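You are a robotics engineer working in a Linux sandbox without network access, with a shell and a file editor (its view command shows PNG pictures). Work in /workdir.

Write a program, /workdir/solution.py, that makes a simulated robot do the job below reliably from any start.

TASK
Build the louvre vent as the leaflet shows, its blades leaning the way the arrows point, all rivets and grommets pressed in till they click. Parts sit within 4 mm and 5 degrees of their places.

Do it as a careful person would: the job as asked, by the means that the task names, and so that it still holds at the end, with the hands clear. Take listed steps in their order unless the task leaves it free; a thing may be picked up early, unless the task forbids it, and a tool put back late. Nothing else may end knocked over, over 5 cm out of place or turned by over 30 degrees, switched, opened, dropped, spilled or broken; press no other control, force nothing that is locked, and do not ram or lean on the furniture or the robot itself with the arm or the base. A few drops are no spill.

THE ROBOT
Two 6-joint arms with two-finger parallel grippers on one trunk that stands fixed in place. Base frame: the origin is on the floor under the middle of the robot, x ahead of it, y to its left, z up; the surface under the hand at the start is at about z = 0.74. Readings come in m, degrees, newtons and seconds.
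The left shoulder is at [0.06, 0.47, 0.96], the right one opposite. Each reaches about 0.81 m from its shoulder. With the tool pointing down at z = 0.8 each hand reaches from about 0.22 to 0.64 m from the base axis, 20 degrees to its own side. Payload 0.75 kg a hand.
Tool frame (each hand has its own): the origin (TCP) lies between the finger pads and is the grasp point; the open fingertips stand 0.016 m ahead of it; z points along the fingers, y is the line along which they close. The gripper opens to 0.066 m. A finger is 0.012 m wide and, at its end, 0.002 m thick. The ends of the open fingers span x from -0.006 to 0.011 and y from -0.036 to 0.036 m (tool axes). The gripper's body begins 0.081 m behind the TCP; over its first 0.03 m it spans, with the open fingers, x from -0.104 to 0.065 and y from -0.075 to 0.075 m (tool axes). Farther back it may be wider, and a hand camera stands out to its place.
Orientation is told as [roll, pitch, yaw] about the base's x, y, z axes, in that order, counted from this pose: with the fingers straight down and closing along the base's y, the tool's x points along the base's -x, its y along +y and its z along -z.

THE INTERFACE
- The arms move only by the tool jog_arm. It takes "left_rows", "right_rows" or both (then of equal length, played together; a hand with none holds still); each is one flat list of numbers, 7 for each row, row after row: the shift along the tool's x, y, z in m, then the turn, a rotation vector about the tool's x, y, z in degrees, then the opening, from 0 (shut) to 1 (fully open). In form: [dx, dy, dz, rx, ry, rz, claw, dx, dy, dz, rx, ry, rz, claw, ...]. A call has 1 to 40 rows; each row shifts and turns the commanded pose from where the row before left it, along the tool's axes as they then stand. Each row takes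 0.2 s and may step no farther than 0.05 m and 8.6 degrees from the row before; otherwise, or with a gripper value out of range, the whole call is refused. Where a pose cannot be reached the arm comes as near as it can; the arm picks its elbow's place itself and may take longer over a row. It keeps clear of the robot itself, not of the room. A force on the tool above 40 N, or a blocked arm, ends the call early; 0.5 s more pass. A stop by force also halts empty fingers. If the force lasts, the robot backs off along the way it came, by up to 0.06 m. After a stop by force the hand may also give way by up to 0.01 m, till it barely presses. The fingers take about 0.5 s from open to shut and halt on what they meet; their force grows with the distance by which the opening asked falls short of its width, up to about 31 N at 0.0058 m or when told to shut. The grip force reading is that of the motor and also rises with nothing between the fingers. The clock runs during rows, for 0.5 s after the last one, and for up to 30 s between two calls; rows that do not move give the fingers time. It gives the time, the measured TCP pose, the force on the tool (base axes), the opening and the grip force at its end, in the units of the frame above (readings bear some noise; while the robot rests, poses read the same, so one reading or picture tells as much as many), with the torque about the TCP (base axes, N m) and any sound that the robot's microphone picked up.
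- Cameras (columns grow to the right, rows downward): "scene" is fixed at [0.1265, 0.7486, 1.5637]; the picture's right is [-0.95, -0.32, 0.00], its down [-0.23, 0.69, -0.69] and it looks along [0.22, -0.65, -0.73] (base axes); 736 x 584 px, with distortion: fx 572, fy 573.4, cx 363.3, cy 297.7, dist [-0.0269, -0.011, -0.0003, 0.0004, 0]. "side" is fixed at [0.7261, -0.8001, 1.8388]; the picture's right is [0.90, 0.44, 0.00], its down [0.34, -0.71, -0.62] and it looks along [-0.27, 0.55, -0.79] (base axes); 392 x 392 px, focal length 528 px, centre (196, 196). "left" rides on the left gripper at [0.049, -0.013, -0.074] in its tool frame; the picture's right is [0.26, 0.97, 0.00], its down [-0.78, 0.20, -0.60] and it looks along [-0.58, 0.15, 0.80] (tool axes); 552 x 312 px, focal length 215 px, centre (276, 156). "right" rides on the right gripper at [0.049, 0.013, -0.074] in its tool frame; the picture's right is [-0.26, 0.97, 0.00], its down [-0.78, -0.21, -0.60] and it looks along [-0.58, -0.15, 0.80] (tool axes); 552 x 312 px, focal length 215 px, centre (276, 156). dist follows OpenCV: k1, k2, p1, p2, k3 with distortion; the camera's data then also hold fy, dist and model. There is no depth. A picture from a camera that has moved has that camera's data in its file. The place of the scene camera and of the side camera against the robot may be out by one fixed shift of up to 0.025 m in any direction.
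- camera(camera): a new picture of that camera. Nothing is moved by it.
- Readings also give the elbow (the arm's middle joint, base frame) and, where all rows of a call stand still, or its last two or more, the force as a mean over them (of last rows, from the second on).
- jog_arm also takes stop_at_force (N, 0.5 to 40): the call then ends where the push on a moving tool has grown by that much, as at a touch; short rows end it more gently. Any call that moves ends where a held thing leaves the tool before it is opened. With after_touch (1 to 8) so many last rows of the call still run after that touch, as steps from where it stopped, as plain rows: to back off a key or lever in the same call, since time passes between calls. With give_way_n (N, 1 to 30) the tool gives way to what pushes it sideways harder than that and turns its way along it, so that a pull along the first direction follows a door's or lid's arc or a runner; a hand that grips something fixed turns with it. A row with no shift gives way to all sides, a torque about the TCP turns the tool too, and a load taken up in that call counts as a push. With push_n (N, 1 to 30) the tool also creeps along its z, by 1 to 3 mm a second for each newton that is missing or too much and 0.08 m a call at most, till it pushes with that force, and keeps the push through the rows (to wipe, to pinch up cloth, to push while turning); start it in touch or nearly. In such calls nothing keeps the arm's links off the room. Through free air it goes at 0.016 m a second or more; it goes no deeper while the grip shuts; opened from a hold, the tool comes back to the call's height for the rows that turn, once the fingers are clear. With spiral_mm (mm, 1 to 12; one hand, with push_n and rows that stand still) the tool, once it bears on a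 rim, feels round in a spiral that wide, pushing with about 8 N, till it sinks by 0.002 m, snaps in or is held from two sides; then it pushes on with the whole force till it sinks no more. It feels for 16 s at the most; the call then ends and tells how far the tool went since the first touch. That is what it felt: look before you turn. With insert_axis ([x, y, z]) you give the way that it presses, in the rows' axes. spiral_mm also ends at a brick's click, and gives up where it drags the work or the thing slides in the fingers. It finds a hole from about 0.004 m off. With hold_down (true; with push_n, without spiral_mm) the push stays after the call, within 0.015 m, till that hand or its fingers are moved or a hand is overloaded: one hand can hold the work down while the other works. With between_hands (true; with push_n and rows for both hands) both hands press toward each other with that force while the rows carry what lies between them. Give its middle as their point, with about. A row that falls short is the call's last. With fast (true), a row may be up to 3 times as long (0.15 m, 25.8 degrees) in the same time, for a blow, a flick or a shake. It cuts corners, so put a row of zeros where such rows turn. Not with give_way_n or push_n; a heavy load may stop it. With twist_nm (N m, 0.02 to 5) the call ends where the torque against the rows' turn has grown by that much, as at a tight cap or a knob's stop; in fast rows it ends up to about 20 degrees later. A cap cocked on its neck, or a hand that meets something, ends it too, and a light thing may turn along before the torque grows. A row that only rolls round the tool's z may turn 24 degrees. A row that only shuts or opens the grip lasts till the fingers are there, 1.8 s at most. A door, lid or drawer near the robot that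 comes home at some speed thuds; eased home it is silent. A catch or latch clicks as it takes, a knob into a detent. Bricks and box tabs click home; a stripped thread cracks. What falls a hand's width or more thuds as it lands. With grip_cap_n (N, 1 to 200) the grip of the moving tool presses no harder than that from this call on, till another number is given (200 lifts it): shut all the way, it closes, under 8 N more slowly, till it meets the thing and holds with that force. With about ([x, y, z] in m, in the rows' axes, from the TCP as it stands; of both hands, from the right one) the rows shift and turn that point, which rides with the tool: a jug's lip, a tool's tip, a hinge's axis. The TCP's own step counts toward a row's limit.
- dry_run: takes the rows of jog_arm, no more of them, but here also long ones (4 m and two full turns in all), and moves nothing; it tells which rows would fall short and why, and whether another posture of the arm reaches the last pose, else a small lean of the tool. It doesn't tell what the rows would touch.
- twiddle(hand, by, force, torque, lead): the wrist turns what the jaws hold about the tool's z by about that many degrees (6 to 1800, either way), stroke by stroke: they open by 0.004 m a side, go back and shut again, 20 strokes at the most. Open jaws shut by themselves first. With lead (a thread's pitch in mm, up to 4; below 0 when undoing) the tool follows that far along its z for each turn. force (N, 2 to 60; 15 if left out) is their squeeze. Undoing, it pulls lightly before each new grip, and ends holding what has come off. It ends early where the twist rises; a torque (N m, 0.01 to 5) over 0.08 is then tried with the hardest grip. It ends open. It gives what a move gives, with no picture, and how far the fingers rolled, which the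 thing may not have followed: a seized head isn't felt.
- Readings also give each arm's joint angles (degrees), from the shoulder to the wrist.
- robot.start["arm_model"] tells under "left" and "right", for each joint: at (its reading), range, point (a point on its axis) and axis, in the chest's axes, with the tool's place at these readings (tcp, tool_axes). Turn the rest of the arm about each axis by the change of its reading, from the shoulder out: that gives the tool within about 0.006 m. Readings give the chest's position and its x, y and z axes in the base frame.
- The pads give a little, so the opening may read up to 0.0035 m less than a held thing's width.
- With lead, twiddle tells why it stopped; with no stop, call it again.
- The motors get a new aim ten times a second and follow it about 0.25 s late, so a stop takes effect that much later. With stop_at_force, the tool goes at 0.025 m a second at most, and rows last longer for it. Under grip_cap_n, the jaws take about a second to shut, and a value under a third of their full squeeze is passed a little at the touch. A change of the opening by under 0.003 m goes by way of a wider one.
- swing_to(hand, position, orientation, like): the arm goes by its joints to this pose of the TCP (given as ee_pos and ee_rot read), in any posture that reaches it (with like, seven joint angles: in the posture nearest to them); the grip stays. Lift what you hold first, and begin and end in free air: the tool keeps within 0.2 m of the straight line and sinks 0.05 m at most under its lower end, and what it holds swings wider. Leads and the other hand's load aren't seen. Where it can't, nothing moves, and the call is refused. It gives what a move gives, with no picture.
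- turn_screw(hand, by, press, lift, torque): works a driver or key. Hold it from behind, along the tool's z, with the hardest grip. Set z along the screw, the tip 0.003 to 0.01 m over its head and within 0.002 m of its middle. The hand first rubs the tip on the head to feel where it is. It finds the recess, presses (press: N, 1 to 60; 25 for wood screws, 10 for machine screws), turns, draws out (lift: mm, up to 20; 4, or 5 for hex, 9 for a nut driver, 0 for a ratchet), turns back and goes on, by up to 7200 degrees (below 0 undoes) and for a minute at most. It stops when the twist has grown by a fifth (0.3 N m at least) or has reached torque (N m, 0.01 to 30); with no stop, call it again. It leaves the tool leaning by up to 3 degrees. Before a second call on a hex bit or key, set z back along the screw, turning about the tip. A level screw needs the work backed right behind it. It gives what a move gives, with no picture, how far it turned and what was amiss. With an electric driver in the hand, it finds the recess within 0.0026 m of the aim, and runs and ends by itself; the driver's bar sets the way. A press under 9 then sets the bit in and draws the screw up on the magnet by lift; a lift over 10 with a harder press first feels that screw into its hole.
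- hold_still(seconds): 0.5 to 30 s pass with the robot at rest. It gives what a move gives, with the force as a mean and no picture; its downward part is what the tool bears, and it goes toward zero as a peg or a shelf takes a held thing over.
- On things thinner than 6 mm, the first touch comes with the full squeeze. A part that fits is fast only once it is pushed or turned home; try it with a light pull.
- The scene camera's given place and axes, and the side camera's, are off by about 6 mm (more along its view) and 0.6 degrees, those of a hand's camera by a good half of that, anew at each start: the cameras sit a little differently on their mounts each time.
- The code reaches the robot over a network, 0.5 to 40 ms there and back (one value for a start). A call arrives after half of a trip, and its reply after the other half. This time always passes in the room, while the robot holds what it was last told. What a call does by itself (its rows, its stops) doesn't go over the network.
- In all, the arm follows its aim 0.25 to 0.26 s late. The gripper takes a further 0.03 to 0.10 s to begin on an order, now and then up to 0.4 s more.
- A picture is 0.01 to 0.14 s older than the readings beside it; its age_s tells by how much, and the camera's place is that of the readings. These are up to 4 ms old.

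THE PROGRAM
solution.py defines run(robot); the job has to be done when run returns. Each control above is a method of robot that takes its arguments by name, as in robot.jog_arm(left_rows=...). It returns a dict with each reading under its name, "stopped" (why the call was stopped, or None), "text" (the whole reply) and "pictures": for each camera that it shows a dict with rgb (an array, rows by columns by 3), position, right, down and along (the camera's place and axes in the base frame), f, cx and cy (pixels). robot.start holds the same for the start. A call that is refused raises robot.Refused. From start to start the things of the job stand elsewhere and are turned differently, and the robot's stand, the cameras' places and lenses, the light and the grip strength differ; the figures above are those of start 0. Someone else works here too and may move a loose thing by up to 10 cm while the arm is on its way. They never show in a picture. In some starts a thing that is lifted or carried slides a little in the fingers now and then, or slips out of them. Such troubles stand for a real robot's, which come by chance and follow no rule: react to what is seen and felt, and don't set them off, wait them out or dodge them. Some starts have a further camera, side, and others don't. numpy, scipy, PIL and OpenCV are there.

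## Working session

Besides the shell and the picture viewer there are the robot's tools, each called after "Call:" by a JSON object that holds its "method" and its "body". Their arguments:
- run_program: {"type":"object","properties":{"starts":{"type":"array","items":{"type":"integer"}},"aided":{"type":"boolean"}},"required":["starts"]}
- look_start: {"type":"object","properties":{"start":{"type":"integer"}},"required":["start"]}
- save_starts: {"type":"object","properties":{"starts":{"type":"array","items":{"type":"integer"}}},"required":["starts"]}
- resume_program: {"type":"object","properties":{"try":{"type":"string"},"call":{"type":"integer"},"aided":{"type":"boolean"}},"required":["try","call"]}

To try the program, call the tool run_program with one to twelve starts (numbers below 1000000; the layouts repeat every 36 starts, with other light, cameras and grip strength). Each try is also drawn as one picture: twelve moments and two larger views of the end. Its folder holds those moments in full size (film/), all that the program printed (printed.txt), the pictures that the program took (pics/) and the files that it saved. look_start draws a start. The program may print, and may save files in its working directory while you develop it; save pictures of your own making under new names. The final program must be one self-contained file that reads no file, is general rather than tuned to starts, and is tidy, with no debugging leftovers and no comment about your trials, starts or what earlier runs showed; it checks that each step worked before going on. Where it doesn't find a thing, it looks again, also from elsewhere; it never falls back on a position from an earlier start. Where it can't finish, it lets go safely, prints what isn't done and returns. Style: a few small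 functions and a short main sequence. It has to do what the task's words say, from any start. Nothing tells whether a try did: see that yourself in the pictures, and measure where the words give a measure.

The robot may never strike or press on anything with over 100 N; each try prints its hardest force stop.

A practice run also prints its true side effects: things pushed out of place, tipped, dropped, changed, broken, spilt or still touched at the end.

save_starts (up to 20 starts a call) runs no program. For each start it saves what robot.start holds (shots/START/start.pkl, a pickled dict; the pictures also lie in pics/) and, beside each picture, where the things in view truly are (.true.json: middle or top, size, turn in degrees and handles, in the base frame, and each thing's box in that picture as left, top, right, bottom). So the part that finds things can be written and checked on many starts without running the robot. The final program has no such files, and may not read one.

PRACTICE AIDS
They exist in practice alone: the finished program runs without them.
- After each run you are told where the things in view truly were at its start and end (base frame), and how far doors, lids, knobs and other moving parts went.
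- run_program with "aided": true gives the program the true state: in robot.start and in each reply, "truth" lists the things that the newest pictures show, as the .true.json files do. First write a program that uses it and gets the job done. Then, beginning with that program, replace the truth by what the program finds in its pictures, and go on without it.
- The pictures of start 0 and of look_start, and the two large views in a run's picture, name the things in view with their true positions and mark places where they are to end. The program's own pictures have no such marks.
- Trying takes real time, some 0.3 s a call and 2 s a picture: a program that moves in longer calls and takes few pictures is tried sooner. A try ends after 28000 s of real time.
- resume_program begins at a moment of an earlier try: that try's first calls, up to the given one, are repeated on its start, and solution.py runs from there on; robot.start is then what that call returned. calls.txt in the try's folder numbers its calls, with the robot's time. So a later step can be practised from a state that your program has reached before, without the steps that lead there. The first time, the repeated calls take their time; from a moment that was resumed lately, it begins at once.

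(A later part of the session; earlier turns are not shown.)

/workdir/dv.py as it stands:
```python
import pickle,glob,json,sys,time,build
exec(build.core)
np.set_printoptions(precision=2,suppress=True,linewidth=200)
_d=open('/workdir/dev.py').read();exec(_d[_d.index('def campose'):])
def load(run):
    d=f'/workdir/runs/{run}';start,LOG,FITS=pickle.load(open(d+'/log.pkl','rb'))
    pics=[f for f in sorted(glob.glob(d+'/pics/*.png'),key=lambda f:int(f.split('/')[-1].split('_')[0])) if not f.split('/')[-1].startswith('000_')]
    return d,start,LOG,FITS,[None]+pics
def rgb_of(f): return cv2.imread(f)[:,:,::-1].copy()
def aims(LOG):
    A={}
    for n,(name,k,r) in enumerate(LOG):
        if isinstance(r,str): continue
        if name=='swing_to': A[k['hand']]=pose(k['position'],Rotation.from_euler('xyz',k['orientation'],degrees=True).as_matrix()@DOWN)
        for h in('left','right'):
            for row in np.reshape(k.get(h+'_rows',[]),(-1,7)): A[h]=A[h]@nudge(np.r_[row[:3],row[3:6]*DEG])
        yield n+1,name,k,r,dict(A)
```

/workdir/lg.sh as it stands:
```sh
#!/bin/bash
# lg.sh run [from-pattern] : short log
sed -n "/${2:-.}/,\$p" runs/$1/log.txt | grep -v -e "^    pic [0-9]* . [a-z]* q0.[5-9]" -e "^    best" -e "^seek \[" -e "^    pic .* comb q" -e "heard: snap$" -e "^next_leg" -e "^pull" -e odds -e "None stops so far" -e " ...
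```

```bash
cd /workdir; cat src/e_shapes.py; cat debug.py
```

```text
# ---------------------------------------------------------------- the kit's shapes (mm; x away from the robot, z up from each foot)

TABLE, PLATE, FOOT, RIM, FRAME_TOP, SLOT_LEAN = -12, 14, 10, 62, 65, 36.5


def at(x, y, z):
    return shift(x * MM, y * MM, z * MM)


def robot_shape():
    """The robot's platform with the arms' feet and the space between them, in the base frame."""
    robot = Shape().solid((-200, 190), (-650, 650), (760, 840)).solid((-200, 110), (-560, 560), (840, 960))
    for s in (-1, 1):
        robot.solid((-40, 150), (s * 380, s * 560), (840, 1000))
    return robot


def hand_shape():
    """A nearly shut hand with its cameras and its wrist, in the tool's frame."""
    hand = Shape().solid((-8, 12), (-15, 15), (15, -5)).solid((-16, 17), (-27, 27), (-5, -25)).solid((-25, 30), (-46, 46), (-25, -63))
    hand.solid((-20, 20), (-75, 75), (-63, -85)).solid((20, 65), (-25, 25), (-63, -85))
    return hand.solid((-104, -20), (-25, 25), (-85, -125)).solid((-35, 35), (-40, 40), (-85, -235))


def table_shape():
    """The table, the leaflet that leans on it and room for whatever else lies there, round the board's first place."""
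    table = Shape().solid((-270, 500), (-900, 900), (-50, TABLE))
    heights = (TABLE, -4, 8, 26, 60, 100, 150, 200, 250, 310)
    for low, high in zip(heights, heights[1:]):
        table.solid((177 + 0.58 * low, 450), (-310, 150), (TABLE, high))
    return table.solid((200, 450), (-900, 900), (TABLE, 50)).solid((-270, 500), (-900, -415), (TABLE, 40))


def board_shape():
    board = Shape().block((-245, 124), (-399, 399), (TABLE, 0))
    board.block((-225, -130), (166.7, 378), (0, PLATE))
    for k in range(4):
        board.ring(-150, 189.9 + 55 * k, PLATE, 3.3).ring(-205, 189.9 + 55 * k, PLATE, 4.4)
    for s in (-1, 1):
        board.block((-230, -135), (s * 47.8, s * 61.8), (0, 14)).block((-235, -50), (-285 + s * 62.3, -285 + s * 76.8), (0, 14))
    for s, t in SIGNS:
        board.path([(s * x, t * y, 7.7) for x, y in ((64, 139), (64, 150.7), (98, 150.7), (98, 113.6), (86.5, 113.6))])
        board.solid((s * 64, s * 98), (t * 139, t * 150.7), (0, 7.7)).solid((s * 86.5, s * 98), (t * 113.6, t * 150.7), (0, 7.7))
    return board


def housing_shape():
    """With its arrows pointing to -x."""
    housing = Shape().rect((-103.4, 103.4), (-94.8, 94.8), RIM).rect((-81.4, 81.4), (-91.5, 91.5), RIM)
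    housing.rect((-67.8, 67.8), (-77.4, 77.4), FOOT).rect((-67.8, 67.8), (-77.4, 77.4), 7)
    for s in (-1, 1):
        housing.solid((s * 81.4, s * 84.5), (-94.8, 94.8), (0, RIM)).solid((-84.5, 84.5), (s * 91.5, s * 94.8), (0, RIM))
        housing.solid((s * 81.4, s * 103.4), (-94.8, 94.8), (59, RIM)).solid((-85.6, 85.6), (s * 91.5, s * 138.2), (0, FOOT))
        housing.solid((s * 67.8, s * 81.4), (-91.5, 91.5), (7, FOOT)).solid((-81.4, 81.4), (s * 77.4, s * 91.5), (7, FOOT))
        housing.rect((-85.6, 85.6), (s * 94.8, s * 138.2), FOOT).rect((-24.8, 24.8), (s * 106.1, s * 129.6), FOOT)
        arrow = ((21.5, 0), (2, 9.3), (2, 3.2), (-21.3, 3.2), (-21.3, -3.2), (2, -3.2), (2, -9.3))
        housing.path([(-x, s * 117.9 + y, FOOT) for x, y in arrow], closed=True)
        housing.path([(s * 84.5, -94.8, 0), (s * 84.5, 94.8, 0)])
    for s, t in SIGNS:
        housing.ring(s * 55, t * 122, FOOT, 4.3).ring(s * 94, t * 62, RIM, 2.9).path([(s * 84.5, t * 94.8, FOOT), (s * 84.5, t * 94.8, 59)])
    return housing


def comb_shape():
    """Lengthwise along y, with the tops of its slots leaning to -y."""
    outline, slope = [(-77.5, 0), (-80.7, 3), (-80.7, 46.2)], np.tan(SLOT_LEAN * DEG)
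    for y in -71.4 + 23.95 * np.arange(6):
        outline += [(y, 46.2), (y + 27.6 * slope, 18.6), (y + 27.6 * slope + 4, 18.6), (y + 6, 43.5), (y + 6, 46.2)]
    outline += [(80.7, 46.2), (80.7, 3), (77.5, 0)]
    comb = Shape().solid((-5.3, 5.3), (-80.7, 80.7), (0, 46.2))
    for x in (-5.3, 5.3):
        comb.path([(x, y, z) for y, z in outline], closed=True)
    for y in [y for y, z in outline if z > 46]:
        comb.path([(-5.3, y, 46.2), (5.3, y, 46.2)])
    return comb


def blade_shape():
    """Lengthwise along y, standing on the edge that has the ears."""
    blade = Shape(size_doubt=0.02).solid((-1.3, 1.3), (-90, 90), (0, 30.5)).solid((-1.3, 1.3), (-72, 72), (0, 46.3))
    half = [(90, 0), (90, 30.5), (72, 30.5), (72, 46.3)]
    for x in (-1.3, 1.3):
        blade.path([(x, y, z) for y, z in half] + [(x, -y, z) for y, z in half[::-1]], closed=True)
    return blade


def screen_shape():
    screen = Shape().rect((-76.5, 76.5), (-90.2, 90.2), 3).solid((-76.5, 76.5), (-90.2, 90.2), (0, 3))
    for s in (-1, 1):
        screen.rect((-66, 66), (s * 6.6, s * 79.5), 3)
    return screen.block((-19.5, 19.5), (-5.6, 5.6), (3, 17.5))


def frame_shape():
    frame = Shape().block((78.5, 82.6), (-37.3, 37.3), (12, 36))
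    frame.rect((-106, 106), (-98, 98), 12).rect((-106, 106), (-98, 98), 0.7).rect((-78.2, 78.2), (-74, 74), 12).rect((-78.2, 78.2), (-74, 74), 9.7)
    for s in (-1, 1):
        frame.solid((s * 78.2, s * 106), (-98, 98), (9.7, 12)).solid((-106, 106), (s * 74, s * 98), (9.7, 12))
        frame.solid((-106, 106), (s * 96, s * 98), (0.7, 12)).solid((s * 104, s * 106), (-98, 98), (0.7, 12))
    for s, t in SIGNS:
        frame.ring(s * 93.7, t * 61.7, 12, 3.5)
    return frame


class Pin(Shape):
    """A round head with a bevelled top on a tapered stem; its origin lies under the head. It can come to rest at the tilts."""

    def __init__(self, radius, height, bevel, stem_radius, stem, tilts, bore=0):
        super().__init__(size_doubt=0.04)
        self.radius, self.height, self.stem, self.tilts, self.bore = radius, height, stem, tilts, bore
        self.profiles = (((radius, 0), (radius, height - bevel[1]), (radius - bevel[0], height)),
                         ((stem_radius - 0.8, -stem), (stem_radius, 1.5 - stem), (stem_radius, 0)))
        for r, zs in ((radius, (0, height)), (stem_radius, (-stem, 0))):
            self.solid((-0.85 * r, 0.85 * r), (-0.85 * r, 0.85 * r), zs)

    def outline(self, eye):
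        """The rims and flanks that show from this place."""
        outline, facing, away, up = Shape(), np.arctan2(eye[1], eye[0]), np.hypot(*eye[:2]) / MM, eye[2] / MM
        for profile in self.profiles:
            flanks = [np.arccos(np.clip((r + (R - r) / (H - h) * (up - h)) / away, -1, 1)) for (r, h), (R, H) in zip(profile, profile[1:])]
            halves = [np.pi * (up < profile[0][1]), *flanks, np.pi * (up > profile[-1][1])]
            for (r, z), half in zip(profile, np.maximum(halves[:-1], halves[1:])):
                angles = facing + np.linspace(-half, half, int(half * np.sqrt(r)) + 3)
                outline.path(np.c_[1.02 * r * np.cos(angles), 1.02 * r * np.sin(angles), z + 0 * angles])
            for ends, half, side in [(profile[k:k + 2], flanks[k], side) for k in (0, 1) for side in (-1, 1) if 0 < flanks[k] < np.pi]:
                outline.path([(r * np.cos(facing + side * half), r * np.sin(facing + side * half), z) for r, z in ends], piece=4)
        if self.bore and up > self.height:
            outline.ring(0, 0, self.height, self.bore)
        middles = outline.edges.mean(1)
        rays = middles[:, None] + np.linspace(0.5, 25, 30)[:, None] * MM * unit(eye)
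        inside = (np.hypot(rays[..., 0], rays[..., 1]) < self.radius * MM) & (np.abs(rays[..., 2] / MM - self.height / 2) < self.height / 2)
        on_stem = (middles[:, 2] < 1e-6) & (np.hypot(*middles.T[:2]) < 0.7 * self.radius * MM)
        return outline.edges[~(inside.any(1) & on_stem)]


# ================================================================ development hooks
import pickle, time, traceback
np.set_printoptions(precision=1, suppress=True, linewidth=220)
LOG, TXT, FITS, NP, CAP = [], [], [], [0], 2700
def say(*a):
    TXT.append(' '.join(str(x) for x in a))
def show6(e): return np.r_[e[:3] * 1e3, e[3:] / DEG].round(1)
class Spy:
    def __init__(s, robot): s.r = robot; s.start = robot.start; s.Refused = robot.Refused; s.n = 0; s.truth = robot.start.get('truth'); s.t = 0
    def __getattr__(s, name):
        def call(**k):
            s.n += 1
            if s.t > CAP: raise SystemError('time cap')
            try: r = getattr(s.r, name)(**k)
            except s.r.Refused as e: say('REFUSED', s.n, name, e); LOG.append((name, k, str(e))); raise
            LOG.append((name, k, {a: (b if a != 'pictures' else {c: {u: v for u, v in p.items() if u != 'rgb'} for c, p in b.items()}) for a, b in r.items()}))
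            s.t = r.get('t', s.t)
            if name == 'camera': NP[0] += 1; s.truth = r.get('truth')
            else:
                extra = [l for l in r['text'].split('\n') if not l.startswith(('t:', 'left_', 'right_', 'chest', 'left joints', 'right joints'))]
                if extra or r['stopped']: say(f'  ! call {s.n} t{s.t}', r['stopped'], ' | '.join(extra)[:300])
            return r
        return call
_fit, _match, _view, QS = View.fit, match, View.__init__, []
def match(*a):
    r = _match(*a); QS.append(r[2]); return r
def view_init(self, arm): _view(self, arm); self.number = NP[0]
View.__init__ = view_init
_sees, NAME = View.sees, ['all']
def sees(self, thing, *slack):
    NAME[0] = thing.name; r = _sees(self, thing, *slack); NAME[0] = 'all'; return r
View.sees = sees
def fit(self, outline, function, loose=(), *more):
    QS.clear(); a = function(); ok = _fit(self, outline, function, loose, *more); b = function(); name = NAME[0]
    wide = ok and len(QS) > 1 and QS[1] > max(0.6, QS[0] + 0.11); q = QS[1] if wide else QS[0]
    FITS.append((self.number, self.arm.hand, name, q, a, b, self.arm.opening, self.arm.mount.value, None))
    if q > 0: say(f'    pic {self.number} {self.arm.hand[0]} {name} ' + ('WIDE ' if wide else '') + 'q' + '/'.join(f'{x:.2f}' for x in QS), show6(gap(a, b)))
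    return ok
View.fit = fit
_best = View.best_of
def best_of(self, shape, poses, doubt):
    q, T = _best(self, shape, poses, doubt)
    if len(poses) > 1: say(f'    best pic {NP[0]} q{q:.2f}', None if T is None else (T[:3, 3] * 1e3, T[:3, 2].round(1), round(heading(T[:3, 0]))))
    return q, T
View.best_of = best_of
SPY = []
def stamp(): return f'[call {SPY[0].n} t{SPY[0].t:.0f}]'
def traced(name, before=None, after=None):
    f = globals()[name]
    def g(*a, **k):
        if before: say(name, stamp(), before(*a, **k))
        try: r = f(*a, **k)
        except Trouble as e:
            if not hasattr(e, 'told'): e.told = 1; say('TROUBLE', stamp(), name, e)
            raise
        if after: say(name + ' ->', stamp(), after(r, *a, **k))
        return r
    globals()[name] = g
def lean_of(T): return round(np.arccos(np.clip(-T[2, 2], -1, 1)) / DEG)
traced('next_move', None, lambda m, cell, part, seats, *u: f'{part.name} NO PLAN' if m.arm is None else f'{part.name} {m.arm.hand} cost {m.cost:.1f} lean {lean_of(part.pose() @ m.grasp.pose)}>{lean_of(m.seat.pose() @ m.turn @ m.grasp.pose)} from {(inv(cell.board.pose()) @ part.pose())[:3, 3] * 1e3} to {m.seat.place[:3, 3] * 1e3} final {m.seat in seats}')
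traced('take_hold', None, lambda r, arm, thing, grasp: f'{r} {thing.name} opening {arm.opening * 1e3:.1f} err {show6(gap(thing.pose() @ grasp.pose, arm.pose()))} q {arm.q / DEG}')
traced('seek', lambda cell, *p: p[0].name, lambda r, cell, *p: [((inv(cell.board.pose()) @ x.pose())[:3, 3] * 1e3).round().tolist() + [round(float(x.pose()[2, 2]), 1), round(heading(x.pose()[:3, 0]))] for x in p])
traced('next_leg', None, lambda r, cell, goal: f'{r[0].hand} rail {r[1].pose[:3, 3] * 1e3} leg {r[2] * 1e3} left {show6(gap(cell.board.pose(), goal))}')
traced('pull', None, lambda r, arm, hold, way: f'{way * 1e3} F {arm.force}')
traced('slide_board', None, lambda r, cell, goal, w: f'{show6(gap(cell.board.pose(), goal()))} board {cell.board.pose()[:3,3]*1e3} {heading(cell.board.pose()[:3,0]):.1f}')
traced('sits', None, lambda r, move, part: f'{r} {part.name} {show6(gap(move.seat.pose() @ move.turn, part.pose()))}')
traced('orient', None, lambda r, cell, thing, mark: f'{thing.name} {heading(thing.pose()[:3,0]):.0f}')
traced('identify', lambda cell, pin, p: carry(inv(cell.board.pose()), p) * 1e3, lambda r, cell, pin, p: f'{r}')
traced('thumb', lambda *a: '')
traced('cramped', None, lambda r, move: f'{r} {show6(gap(move.grasp.pose, inv(move.arm.held.place.value)))}')
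for n in ('pick', 'put', 'press', 'find_housing', 'bring', 'slide_board'): traced(n)
for n in ('recover', 'put_back', 'lower_blindly'): traced(n, lambda *a: '')
_lag, _advance, _odds, MOVE = lag, advance, View.odds, []
def miss_of(move, step):
    A, B = move.seat.pose(step), move.arm.held.pose() @ inv(move.turn); R = move.seat.carrier.pose()[:3, :3]
    return np.r_[(B - A)[:3, 3] @ R * 1e3, A[:3, :3] @ gap(A, B)[3:] @ R / DEG].round(1)
def lag(part, T, way):
    r = _lag(part, T, way); move, step = MOVE
    if move.arm.held is None: say(f'  sitlag {r:.1f}'); return r
    if np.abs(T - move.seat.pose() @ move.turn).max() < 1e-9 and np.abs(step - np.eye(4)).max() > 1e-4: say(f'  nosnap lag {r:.1f}'); return r
    say(f'  at {np.linalg.norm(step[:3, 3]) * 1e3:.0f} lag {r:.1f}', miss_of(move, step), 'F', move.arm.force.round()); return r
def advance(move, step):
    aside = step @ inv(move.seat.steps[1])
    if abs(aside[2, 3]) < 1e-5 and np.abs(aside[:3, 3]).max() < 0.0022 and np.abs(aside[:3, :3] - np.eye(3)).max() < 1e-4:
        say('  lined', stamp(), miss_of(move, move.seat.steps[0]), 'aside', aside[:2, 3] * 1e3, 'waist', round(heading(move.arm.pose()[:3, 3] - SHOULDERS[move.arm.hand])))
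    MOVE[:] = move, step; return _advance(move, step)
def odds(self, thing, turned):
    r = _odds(self, thing, turned)
    if r > 11 or not isinstance(thing.shape, Pin): say(f'    odds pic {self.number} {r:.1f} q{QS[-1]:.2f}', (inv(self.cell.board.pose()) @ turned)[:3, 3] * 1e3, turned[2, 2].round(1), round(heading(turned[:3, 2])))
    return r
View.odds = odds
def truth_of(cell, thing, centre):
    p = carry(thing.pose(), np.array(centre) * MM)
    T = [t for t in cell.robot.truth or [] if thing.name in t['name']]
    if T:
        t = min(T, key=lambda t: np.linalg.norm(t['centre'] - p)); say('  truth', thing.name, (t['centre'] - p) * 1e3, t['yaw'], t['tilt'])
_strays = strays
def strays(view, pin):
    r = list(_strays(view, pin)); B = inv(view.cell.board.pose())
    say(f'  strays pic {view.number}', [(carry(B, p) * 1e3).round().astype(int).tolist() for p in r][:9], 'TRUE', [(carry(B, t['centre']) * 1e3).round().astype(int).tolist() + [t['tilt']] for t in view.cell.robot.truth or [] if pin.name in t['name']])
    return r
_print = print
def print(*a): say('PRINT', *a); _print(*a)
def guarded(main):
    def run(robot):
        t0 = time.process_time(); spy = Spy(robot); SPY[:] = [spy]
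        try: main(spy)
        except Exception: say(traceback.format_exc()[-900:]); print(traceback.format_exc()[-120:])
        open('log.txt', 'w').write('\n'.join(TXT) + '\n')
        pickle.dump(({k: v for k, v in robot.start.items() if k != 'pictures'}, LOG, FITS), open('log.pkl', 'wb'))
        print('calls', spy.n, 'pics', NP[0], 'sim', spy.t, 'cpu', round(time.process_time() - t0))
    return run
```

```bash
cd /workdir; cat runs/018_start142/printed.txt | head -60; ./lg.sh 018_start142 | grep -n -e next_move -e TROUBLE -e sits -e "heard" -e slide_board -e PRINT -e recover| head -90
```

```text
the right hand met something; that was attempt 1
the rivet is not where it was; that was attempt 2
the frame has slid between the fingers; that was attempt 1
the rivet has slid between the fingers; that was attempt 1
calls 1624 pics 550 sim 2261.0 cpu 196
23:next_move [50 t156] rivet left cost 8.7 lean 40>50 from [-223.3 471.7 -4.6] to [-150 354.9 14] final True
24:next_move [50 t156] rivet left cost 8.7 lean 40>50 from [-223.3 471.7 -4.6] to [-150 354.9 14] final True
32:sits [71 t205] True rivet [-0.5 0.3 0 -0.2 -0.4 0]
33:next_move [71 t205] rivet left cost 0.3 lean 10>10 from [-206.2 133.7 11.8] to [-150 299.9 14] final True
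34:next_move [71 t205] rivet left cost 0.3 lean 10>10 from [-206.2 133.7 11.8] to [-150 299.9 14] final True
42:sits [92 t236] True rivet [-0.4 0.5 -0.3 -0.2 -0.1 0]
43:next_move [92 t236] rivet left cost 0.3 lean 10>10 from [-108.5 434.4 0.2] to [-150 189.9 14] final True
44:next_move [92 t236] rivet left cost 0.3 lean 10>10 from [-108.5 434.4 0.2] to [-150 189.9 14] final True
52:sits [111 t260] True rivet [0.1 -0.4 0.2 0 -0.1 0]
53:next_move [111 t260] rivet NO PLAN
56:slide_board [145 t316] [-1.6 1 0 0 0 0.3] board [464.6 -133 753.2] -1.0
58:next_move [145 t316] rivet right cost 300.3 lean 51>20 from [226.7 -4 -1.2] to [-70 180 7.3] final False
59:next_move [145 t316] rivet right cost 300.3 lean 51>20 from [226.7 -4 -1.2] to [-70 180 7.3] final False
60:TROUBLE [165 t368] take_hold the right hand met something
61:PRINT the right hand met something; that was attempt 1
62:recover [165 t368] 
68:next_move [175 t390] rivet right cost 305.3 lean 51>20 from [224.5 -3.7 -1.5] to [-70 180 7.3] final False
70:TROUBLE [196 t435] pick the rivet is not where it was
71:PRINT the rivet is not where it was; that was attempt 2
72:recover [196 t435] 
78:next_move [206 t458] rivet right cost 102.3 lean 51>20 from [231 5.9 -1.6] to [-70 180 7.3] final False
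85:sits [232 t504] True rivet [2.5 1.6 1 0 0.6 0]
86:next_move [232 t504] rivet left cost 25.0 lean 0>15 from [-69.1 177.3 6] to [10 290 7.3] final False
94:sits [255 t566] True rivet [-1.2 -1.3 -0.1 0.1 0.1 0]
95:next_move [255 t566] rivet left cost 5.6 lean 40>50 from [8.6 291.1 7.3] to [-150 244.9 14] final True
108:sits [284 t608] True rivet [-0.3 0.1 -0.5 -0.1 -0.1 0]
109:next_move [284 t608] grommet right cost 0.8 lean 10>10 from [-205 189.9 14] to [55 -122 10] final True
115:sits [306 t652] True grommet [0.4 0.2 0.4 0.1 0 0]
116:next_move [306 t652] grommet right cost 1.6 lean 20>20 from [-205 244.9 14] to [-55 -122 10] final True
130:sits [344 t702] True grommet [0.5 0.2 0.5 0.1 0 0]
131:next_move [344 t702] grommet left cost 3.8 lean 30>30 from [-205 299.9 14] to [55 122 10] final True
138:sits [369 t744] True grommet [0.1 -0.3 0.2 -0.1 0.1 0]
139:next_move [369 t744] grommet left cost 1.1 lean 10>10 from [-205 354.9 14] to [-55 122 10] final True
145:sits [391 t778] True grommet [0.2 -0.3 0.3 0 -0.2 0]
146:next_move [391 t778] screen right cost 0.7 lean 10>9 from [42 -285.5 0] to [0 0 10] final True
161:sits [441 t835] True screen [1.1 -0.1 0.6 -0.1 0 0]
162:next_move [441 t835] comb right cost 1.0 lean 10>8 from [-155 -0.5 0] to [0 -86 14.5] final True
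172:sits [479 t886] True comb [0.3 0.4 1.4 -1.3 0 -0.1]
173:next_move [479 t886] comb right cost 1.1 lean 10>8 from [-210 -0.5 0] to [0 86 14.5] final True
183:sits [525 t948] True comb [-0.1 -0.1 1.8 -0.2 -0.1 0]
184:next_move [525 t948] blade right cost 4.4 lean 0>34 from [-65 -285.5 0] to [-0.6 0 35] final True
200:sits [586 t1018] True blade [-0.1 0.1 -1 -0.3 -0.1 -0.3]
201:next_move [586 t1018] blade right cost 4.3 lean 0>34 from [-96 -285.5 0] to [-24.5 -0.1 35.1] final True
249:sits [756 t1166] True blade [-0.2 0.2 -2.4 0.3 -0.2 0.2]
250:next_move [756 t1166] blade right cost 4.3 lean 0>34 from [-127 -285.5 0] to [-48.6 -0.1 34.8] final True
263:sits [809 t1231] True blade [0.5 -0.1 -0.7 0.2 -0.6 -0.2]
264:next_move [809 t1231] blade right cost 4.4 lean 0>34 from [-158 -285.5 0] to [70.7 0 34.8] final True
276:sits [863 t1299] True blade [0.2 0 -1.2 -0.1 -0.1 -0.2]
277:next_move [863 t1299] blade right cost 4.4 lean 0>34 from [-189 -285.5 0] to [47.5 -0.1 34.7] final True
310:sits [991 t1422] True blade [-0.2 0.3 -2 0.1 -0.6 0.3]
311:next_move [991 t1422] blade right cost 7.1 lean 0>34 from [-220 -285.5 0] to [23.9 0 34.5] final True
323:sits [1050 t1505] True blade [0 0 -0.4 0 0.3 -0.2]
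324:next_move [1050 t1505] frame left cost 19.1 lean 30>28 from [10.5 296.3 -0.1] to [0 0 53] final True
363:TROUBLE [1188 t1630] put the frame has slid between the fingers
364:PRINT the frame has slid between the fingers; that was attempt 1
365:recover [1188 t1630] 
371:next_move [1213 t1688] frame left cost 24.5 lean 10>10 from [12.3 299 -1.3] to [10 275 0] final False
377:sits [1233 t1718] True frame [-0.4 0.2 -0.5 -0.4 -0.4 0.1]
378:next_move [1233 t1718] frame right cost 16.1 lean 30>27 from [9.8 274.6 -0.5] to [0 0 53] final True
391:sits [1281 t1784] True frame [0.2 1.1 0.9 0.1 0.7 -0.6]
392:next_move [1281 t1784] rivet right cost 0.4 lean 10>7 from [-150.2 189.5 14.1] to [93.7 -61.7 12] final True
417:sits [1344 t1862] True rivet [0.1 -0.4 -0.9 0.1 0 0]
418:next_move [1344 t1862] rivet right cost 2.0 lean 20>18 from [-149.7 245.3 13.3] to [-93.7 -61.7 12] final True
440:TROUBLE [1398 t1925] put the rivet has slid between the fingers
441:PRINT the rivet has slid between the fingers; that was attempt 1
442:recover [1398 t1925] 
457:next_move [1440 t2001] rivet right cost 2.6 lean 30>27 from [-150.4 246.2 14.6] to [-93.7 -61.7 12] final True
464:sits [1470 t2051] True rivet [0.3 -0.3 -0.3 0 0 0]
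465:next_move [1470 t2051] rivet right cost 4.7 lean 40>39 from [-150.6 300.3 13.7] to [93.7 61.7 12] final True
504:sits [1558 t2147] True rivet [-0.2 -0.1 -0.9 -0.1 0 0]
505:next_move [1558 t2147] rivet left cost 1.8 lean 20>19 from [-150.6 355 14] to [-93.7 61.7 12] final True
512:sits [1584 t2192] True rivet [-1.1 0 0.1 0 -0.2 0]
515:slide_board [1623 t2255] [-5.1 2.5 -0.4 0 0.1 -1.3] board [524 -136.5 755] 0.6
```

```bash
cd /workdir; cat sh.py; ls runs/018_start142/pics | head -5; ls runs/018_start142/film; sed -n '/^next_move.*145 t316/,/call 345/p' runs/018_start142/log.txt | cut -c1-150 | grep -v odds | head -150
```

```text
# sh.py cols scale run:pic[r|p] ... : pictures with fitted outlines (r raw, p prior)
exec(open('dv.py').read())
S={'all':board_shape(),'board':board_shape(),'housing':housing_shape(),**{k.name:k.shape for k in(GROMMET,RIVET,SCREEN,COMB,BLADE,FRAME)}}
ims=[];R={}
for a in sys.argv[3:]:
    if ':' in a: run,a=a.split(':')
    if run not in R: R[run]=load(run)
    d,start,LOG,FITS,pics=R[run]
    n=int(a.rstrip('rp'));F=[f for f in FITS if f[0]==n and f[2] in S and a[-1]!='r'];rgb=rgb_of(pics[n])
    if a[-1]!='p' and any(f[2]=='board' for f in F): F=[f for f in F if f[2]!='all']
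    if a[-1]=='p' and any(f[2]=='all' for f in F): F=[f for f in F if f[2]!='board']
    im=draw(rgb,[(S[f[2]],f[4 if a[-1]=='p' else 5]) for f in F],finger_mask(F[0][7],F[0][6]) if F else None,s=float(sys.argv[2]),gamma=.65)
    cv2.putText(im,f'{run[-3:]} {a} '+' '.join(f'{f[2]}{f[3]:.2f}' for f in F),(3,14),0,.5,(0,255,255));ims.append(im)
sheet(ims,int(sys.argv[1]))
000_left.json
000_left.png
000_right.json
000_right.png
000_scene.json
00_0s.png
01_68s.png
02_118s.png
03_212s.png
04_337s.png
05_530s.png
06_812s.png
07_1005s.png
08_1242s.png
09_1536s.png
10_1894s.png
11_2261s.png
next_move -> [call 145 t316] rivet right cost 300.3 lean 51>20 from [226.7  -4.   -1.2] to [-70.  180.    7.3] final False
next_move -> [call 145 t316] rivet right cost 300.3 lean 51>20 from [226.7  -4.   -1.2] to [-70.  180.    7.3] final False
    pic 44 r rivet q0.59/0.59 [-0.  -0.5 -0.1 -0.4 -0.1 -0.2]
    pic 45 r rivet q0.58/0.58 [-0.1 -0.   0.1  0.1 -0.   0. ]
TROUBLE [call 165 t368] take_hold the right hand met something
PRINT the right hand met something; that was attempt 1
recover [call 165 t368] 
    pic 46 r all q0.71 [-0.6  1.7  2.6  0.5  0.8  0.1]
    pic 46 r housing q0.75 [-0.5 -0.3  0.4 -0.   0.4  0. ]
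seek [call 169 t376] rivet
    pic 47 r all q0.71 [-0.1 -0.4  1.7  0.1  0.   0.3]
  strays pic 47 [[214, -4, 8]] TRUE []
identify [call 171 t380] [214.2  -3.5   8.2]
    pic 48 r all q0.65 [ 0.4 -0.8  0.9  0.2  0.2  0.1]
  strays pic 48 [[214, -9, 8]] TRUE []
    pic 49 r rivet q0.60 [ 0.2  0.2 -0.  -0.5 -0.2 -0.2]
identify -> [call 175 t390] True
seek -> [call 175 t390] [[224.0, -4.0, -1.0, -0.4, -24]]
next_move -> [call 175 t390] rivet right cost 305.3 lean 51>20 from [224.5  -3.7  -1.5] to [-70.  180.    7.3] final False
    pic 50 r rivet q0.60/0.60 [ 0.3 -0.1  0.   0.3 -0.   0.1]
    pic 51 r rivet q0.61/0.61 [ 0.3  0.1  0.5 -0.   0.  -0. ]
take_hold -> [call 196 t435] False rivet opening 0.0 err [-27.6   2.9  -9.7  -0.5  -2.4   1.1] q [ 31.9  61.6  57.3 -58.   15.3  83.2]
TROUBLE [call 196 t435] pick the rivet is not where it was
PRINT the rivet is not where it was; that was attempt 2
recover [call 196 t435] 
    pic 52 r all q0.68 [-15.    6.2   5.2   0.2   2.1  -3.2]
    pic 52 r housing q0.75 [-0.2 -0.  -0.2  0.   0.1  0. ]
seek [call 200 t444] rivet
    pic 53 r all q0.71 [-4.1  1.7  2.   0.3  1.2 -0.3]
  strays pic 53 [[231, 5, 8]] TRUE []
identify [call 202 t448] [231.2   5.4   8.4]
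    pic 54 r all q0.45/0.52 [0. 0. 0. 0. 0. 0.]
  strays pic 54 [[222, -3, 8]] TRUE []
    pic 55 r rivet q0.61 [ 0.1 -0.   0.8  0.5 -0.1  0.2]
identify -> [call 206 t458] True
seek -> [call 206 t458] [[231.0, 6.0, -2.0, -0.4, -24]]
next_move -> [call 206 t458] rivet right cost 102.3 lean 51>20 from [231.    5.9  -1.6] to [-70.  180.    7.3] final False
    pic 56 r rivet q0.61/0.61 [ 0.2 -0.2  0.1  0.2 -0.1  0.1]
    pic 57 r rivet q0.57/0.56 [-0.4  0.4 -0.2 -0.7 -0.1 -0.3]
take_hold -> [call 217 t482] True rivet opening 15.4 err [-5.8 -0.  -1.1 -0.  -0.8  0.1] q [ 31.9  63.4  57.4 -56.4  14.1  80.5]
    pic 58 r all q0.61/0.61 [ 3.1 -3.5  1.8 -0.3  0.1  3. ]
    pic 58 r rivet WIDE q0.45/0.63 [ -2.   -0.4  -0.3  -4.9 -12.2   4.7]
cramped -> [call 220 t489] False [ -0.9  -0.8   0.4   0.2 -14.8  -0. ]
    pic 59 r all q0.59/0.59 [ 2.3 -0.9  3.6 -0.1  0.6  1.1]
    pic 59 r rivet q0.69 [-0.  -0.1  0.1  0.1 -0.4  0.1]
  lined [call 227 t498] [ 0.1 -0.6 -1.   0.  -0.3  0. ] aside [0. 0.] waist 57
  at 0 lag 0.4 [-0.1 -0.5 -0.5  0.1 -0.   0. ] F [-3. -6.  2.]
    pic 60 r all q0.61/0.62 [ 1.7  0.6  0.7 -0.  -0.   0.5]
    pic 60 r rivet q0.68 [2.7 1.6 1.  0.  0.6 0. ]
  sitlag 2.1
sits -> [call 232 t504] True rivet [2.5 1.6 1.  0.  0.6 0. ]
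next_move -> [call 232 t504] rivet left cost 25.0 lean 0>15 from [-69.1 177.3   6. ] to [ 10.  290.    7.3] final False
    pic 61 l all q0.62/0.64 [ 4.2 -0.4  1.3 -0.   1.2  1.7]
    pic 61 l rivet WIDE q0.40/0.68 [-1.  -1.6 -4.2  0.1  0.1 -0.1]
    pic 62 l all q0.66 [-3.6 -0.9  3.2 -0.1  1.   0.2]
    pic 62 l rivet q0.71 [ 0.4 -1.   0.4  0.1  0.   0.1]
take_hold -> [call 241 t546] True rivet opening 21.1 err [-0.4  0.1 -0.5 -0.1 -0.1 -0.2] q [48.2 52.1 61.6  6.2 67.6  3.1]
    pic 63 l rivet q0.64 [ 0.3  0.4  0.1  0.1  0.  -0.2]
cramped -> [call 244 t551] False [ 0.1  0.2 -0.6 -0.  -0.2 -0.3]
    pic 64 l rivet q0.61/0.61 [ 0.2 -0.  -0.1  0.  -0.1 -0. ]
  lined [call 248 t556] [ 0.   0.2 -0.2  0.1  0.  -0. ] aside [0. 0.] waist -36
  at 0 lag 0.4 [-0.4 -0.1  0.3 -0.1  0.1 -0. ] F [-1.  0.  1.]
    pic 65 l all q0.61/0.63 [-2.6  0.   4.2 -0.1  0.4 -0.1]
    pic 65 l rivet q0.40 [0. 0. 0. 0. 0. 0.]
    pic 66 l all q0.67 [0.6 2.2 2.4 0.5 0.5 0.4]
    pic 66 l rivet q0.63 [-3.4 -2.   0.4 -0.2  0.5  0.2]
  sitlag 1.3
sits -> [call 255 t566] True rivet [-1.2 -1.3 -0.1  0.1  0.1  0. ]
next_move -> [call 255 t566] rivet left cost 5.6 lean 40>50 from [  8.6 291.1   7.3] to [-150.   244.9   14. ] final True
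    pic 67 l all q0.68 [ 1.9 -2.3 -0.8  0.3 -0.3 -0. ]
    pic 67 l rivet WIDE q0.50/0.67 [-4.5 -5.1 -0.9 -0.1  0.1  0.1]
    pic 68 l rivet q0.70 [-0.7 -0.7 -0.4  0.1 -0.1  0.1]
take_hold -> [call 263 t582] True rivet opening 13.6 err [-0.1 -1.4  0.6 -0.1  0.   0.2] q [ 50.4  54.8  67.7 -35.2  74.3 -54.3]
    pic 69 l all q0.60/0.60 [ 4.6  0.3 -0.7 -0.4  0.4  0.3]
    pic 69 l rivet q0.63 [-0.5 -0.9 -0.9 -1.1 -0.7  0.1]
cramped -> [call 266 t589] False [-1.  -0.6  0.  -0.2  1.2  0.4]
    pic 70 l all q0.65 [ 0.6  0.2  0.3 -0.1  0.   0.1]
    pic 70 l rivet q0.65 [ 0.1 -0.1  0.   0.  -0.1  0. ]
  lined [call 269 t593] [-0.4  0.1 -0.4 -0.   0.2  0. ] aside [0. 0.] waist -53
  at 7 lag 4.9 [ 2.  -2.3  4.8 -0.6 -0.1  0.2] F [-5.  3.  8.]
    pic 71 l all q0.64 [ 0.3  0.2 -0.2 -0.   0.   0. ]
    pic 71 l rivet q0.63/0.62 [ 0.1 -0.1  0.1 -0.1 -0.2  0. ]
  at 7 lag 4.5 [ 1.7 -2.2  4.4 -0.8  0.1  0.2] F [ 3.  0. 12.]
cramped -> [call 273 t596] False [-0.9 -0.5 -0.  -0.2  1.5  0.3]
    pic 72 l all q0.64 [ 0.5 -0.  -0.  -0.   0.   0.1]
    pic 72 l rivet q0.67 [-0.  -0.  -0.1  0.4  0.4  0. ]
  lined [call 277 t600] [-0.8  0.5 -0.5  0.   0.1  0. ] aside [-0.4  0.4] waist -53
  at 7 lag 1.1 [-0.1 -1.4  0.8 -0.3  0.3  0.4] F [-4.  2.  2.]
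  at 3 lag 1.7 [ 0.3 -1.6  1.6 -0.3  0.   0.4] F [-3.  0.  2.]
  at 1 lag 1.6 [-0.1 -1.5  1.6 -0.3  0.   0.2] F [-4.  1.  4.]
    pic 73 l all q0.56/0.52 [ 2.3  0.9  1.1 -0.2 -0.2  0.3]
    pic 73 l rivet q0.73 [-0.3  0.2 -0.6 -0.1 -0.1 -0. ]
  sitlag 0.3
sits -> [call 284 t608] True rivet [-0.3  0.1 -0.5 -0.1 -0.1 -0. ]
next_move -> [call 284 t608] grommet right cost 0.8 lean 10>10 from [-205.   189.9   14. ] to [  55. -122.   10.] final True
    pic 74 r all q0.70 [ 3.5  1.1  0.6  0.  -0.7  0.9]
    pic 74 r grommet q0.66 [ 0.3 -0.2 -0.   0.1 -0.  -0. ]
    pic 75 r all q0.69 [ 0.7 -0.2 -0.6  0.1 -0.1  0.1]
    pic 75 r grommet q0.66 [ 0.1 -0.2 -0.1  0.1 -0.   0. ]
take_hold -> [call 291 t630] True grommet opening 16.6 err [ 0.1  0.   1.6  0.2 -0.1 -0.3] q [68.9 48.5 68.2  1.5 50.5 -7.6]
    pic 76 r all q0.63 [ 3.2 -0.9  2.5 -0.8  0.5  0.2]
    pic 76 r housing q0.67 [-0.7  0.3 -0.1  0.1  0.2  0.1]
    pic 76 r grommet q0.65 [ 0.1 -0.1 -0.4  0.5 -0.3 -0. ]
cramped -> [call 294 t638] False [-0.2  0.1  1.3  0.   0.4 -0.3]
    pic 77 r all q0.67 [ 0.1 -0.3 -0.1 -0.2  0.1  0. ]
    pic 77 r housing q0.67 [-0.4  0.1  0.1  0.1  0.1  0. ]
    pic 77 r grommet q0.66 [ 0.1  0.  -0.1 -0.1  0.1  0. ]
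  lined [call 299 t644] [ 0.5  0.5  0.4  0.3 -0.2 -0. ] aside [0. 0.] waist 25
  at 1 lag 0.8 [ 0.7  0.4  0.8  0.2 -0.   0. ] F [-2. -0.  3.]
  ! call 301 t646.1 None heard: snap
    pic 78 r all q0.62/0.64 [0.1 0.2 1.4 0.4 0.4 0.1]
    pic 78 r housing q0.70 [-0.   0.   0.2  0.1  0.2  0. ]
    pic 78 r grommet q0.70 [ 0.5  0.2  0.4  0.1 -0.   0. ]
  sitlag 0.4
sits -> [call 306 t652] True grommet [ 0.4  0.2  0.4  0.1 -0.  -0. ]
next_move -> [call 306 t652] grommet right cost 1.6 lean 20>20 from [-205.   244.9   14. ] to [ -55. -122.   10.] final True
    pic 79 r all q0.71 [ 1.6  0.5 -1.4  0.2 -0.3  0.4]
    pic 79 r grommet q0.65 [ 0.3 -0.2 -0.1  0.1 -0.   0. ]
    pic 80 r all q0.72 [-0.5 -0.6 -0.2  0.  -0.2 -0. ]
    pic 80 r grommet q0.69 [-0.3 -0.3 -0.4  0.1 -0.1  0. ]
take_hold -> [call 314 t666] True grommet opening 16.6 err [-0.4 -0.1  0.6  0.  -0.2  0.1] q [70.4 52.7 61.3  2.6 43.4 -6.1]
    pic 81 r all q0.60/0.61 [ 2.4 -1.8  4.8  0.1  0.7 -0.1]
    pic 81 r housing q0.69 [-0.3  0.   0.1  0.   0.2  0.1]
    pic 81 r grommet q0.68 [ 0.  -0.2 -0.1 -1.9  0.9  0.1]
cramped -> [call 317 t674] False [-0.   0.1  0.3  0.4 -2.3  0. ]
    pic 82 r all q0.59/0.59 [ 0.8 -0.4  1.1  0.   0.1 -0.1]
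    pic 82 r housing q0.70 [-0.   0.1  0.1  0.   0.1  0. ]
    pic 82 r grommet q0.63/0.63 [-0.1 -0.2 -0.2 -1.3  0.8  0. ]
  lined [call 324 t682] [ 0.6  1.   0.5  0.4 -0.3  0.2] aside [0. 0.] waist 32
  at 1 lag 6.4 [ 2.7  2.3  6.3  0.8 -0.6  0.2] F [-4. -4. 14.]
    pic 83 r all q0.60/0.59 [ 0.9 -0.5  0.5  0.   0.1 -0.1]
    pic 83 r housing q0.71 [-0.  -0.   0.1  0.   0.1  0. ]
    pic 83 r grommet q0.64 [ 0.1  0.2  0.6 -0.4  0.1 -0. ]
  at 1 lag 6.2 [ 2.6  3.5  6.   0.5 -0.8 -0. ] F [-2. -1. 17.]
cramped -> [call 328 t686] False [ 0.7  0.2  0.5  0.9 -4.2 -0.1]
    pic 84 r all q0.59/0.59 [ 0.1 -0.1  0.8  0.  -0.  -0. ]
    pic 84 r housing q0.71 [-0.1 -0.   0.2  0.   0.1 -0. ]
    pic 84 r grommet q0.65 [ 0.1  0.2 -0.  -0.2 -0.1 -0. ]
  lined [call 331 t689] [-0.   1.3  0.2  0.2 -0.1  0.3] aside [-0.4  0.4] waist 32
  at 1 lag 5.9 [ 1.5  1.8  5.8  0.7 -0.3  0.3] F [-4. -4. 15.]
    pic 85 r all q0.59/0.60 [ 0.6 -0.1  0.  -0.   0.1 -0.1]
    pic 85 r housing q0.71 [-0.  -0.1  0.  -0.   0.1  0. ]
    pic 85 r grommet q0.65 [ 0.1  0.2 -0.1 -0.1 -0.1 -0. ]
  at 1 lag 5.8 [ 1.7  2.3  5.6  0.7 -0.5 -0.2] F [-1. -2. 15.]
cramped -> [call 335 t692] False [ 1.1  0.2  0.3  0.6 -4.4 -0. ]
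    pic 86 r all q0.59/0.59 [ 0.3  0.1  0.8  0.   0.  -0. ]
    pic 86 r housing q0.71 [-0.1 -0.   0.1 -0.   0.1  0. ]
    pic 86 r grommet q0.65 [ 0.1  0.2 -0.1  0.3 -0.2 -0. ]
  lined [call 337 t694] [-0.1 -0.   0.   0.3 -0.2  0.2] aside [ 0.1 -0.8] waist 32
  at 1 lag 0.9 [ 0.1  0.3  0.8  0.1 -0.1  0.3] F [-4. -2.  4.]
```

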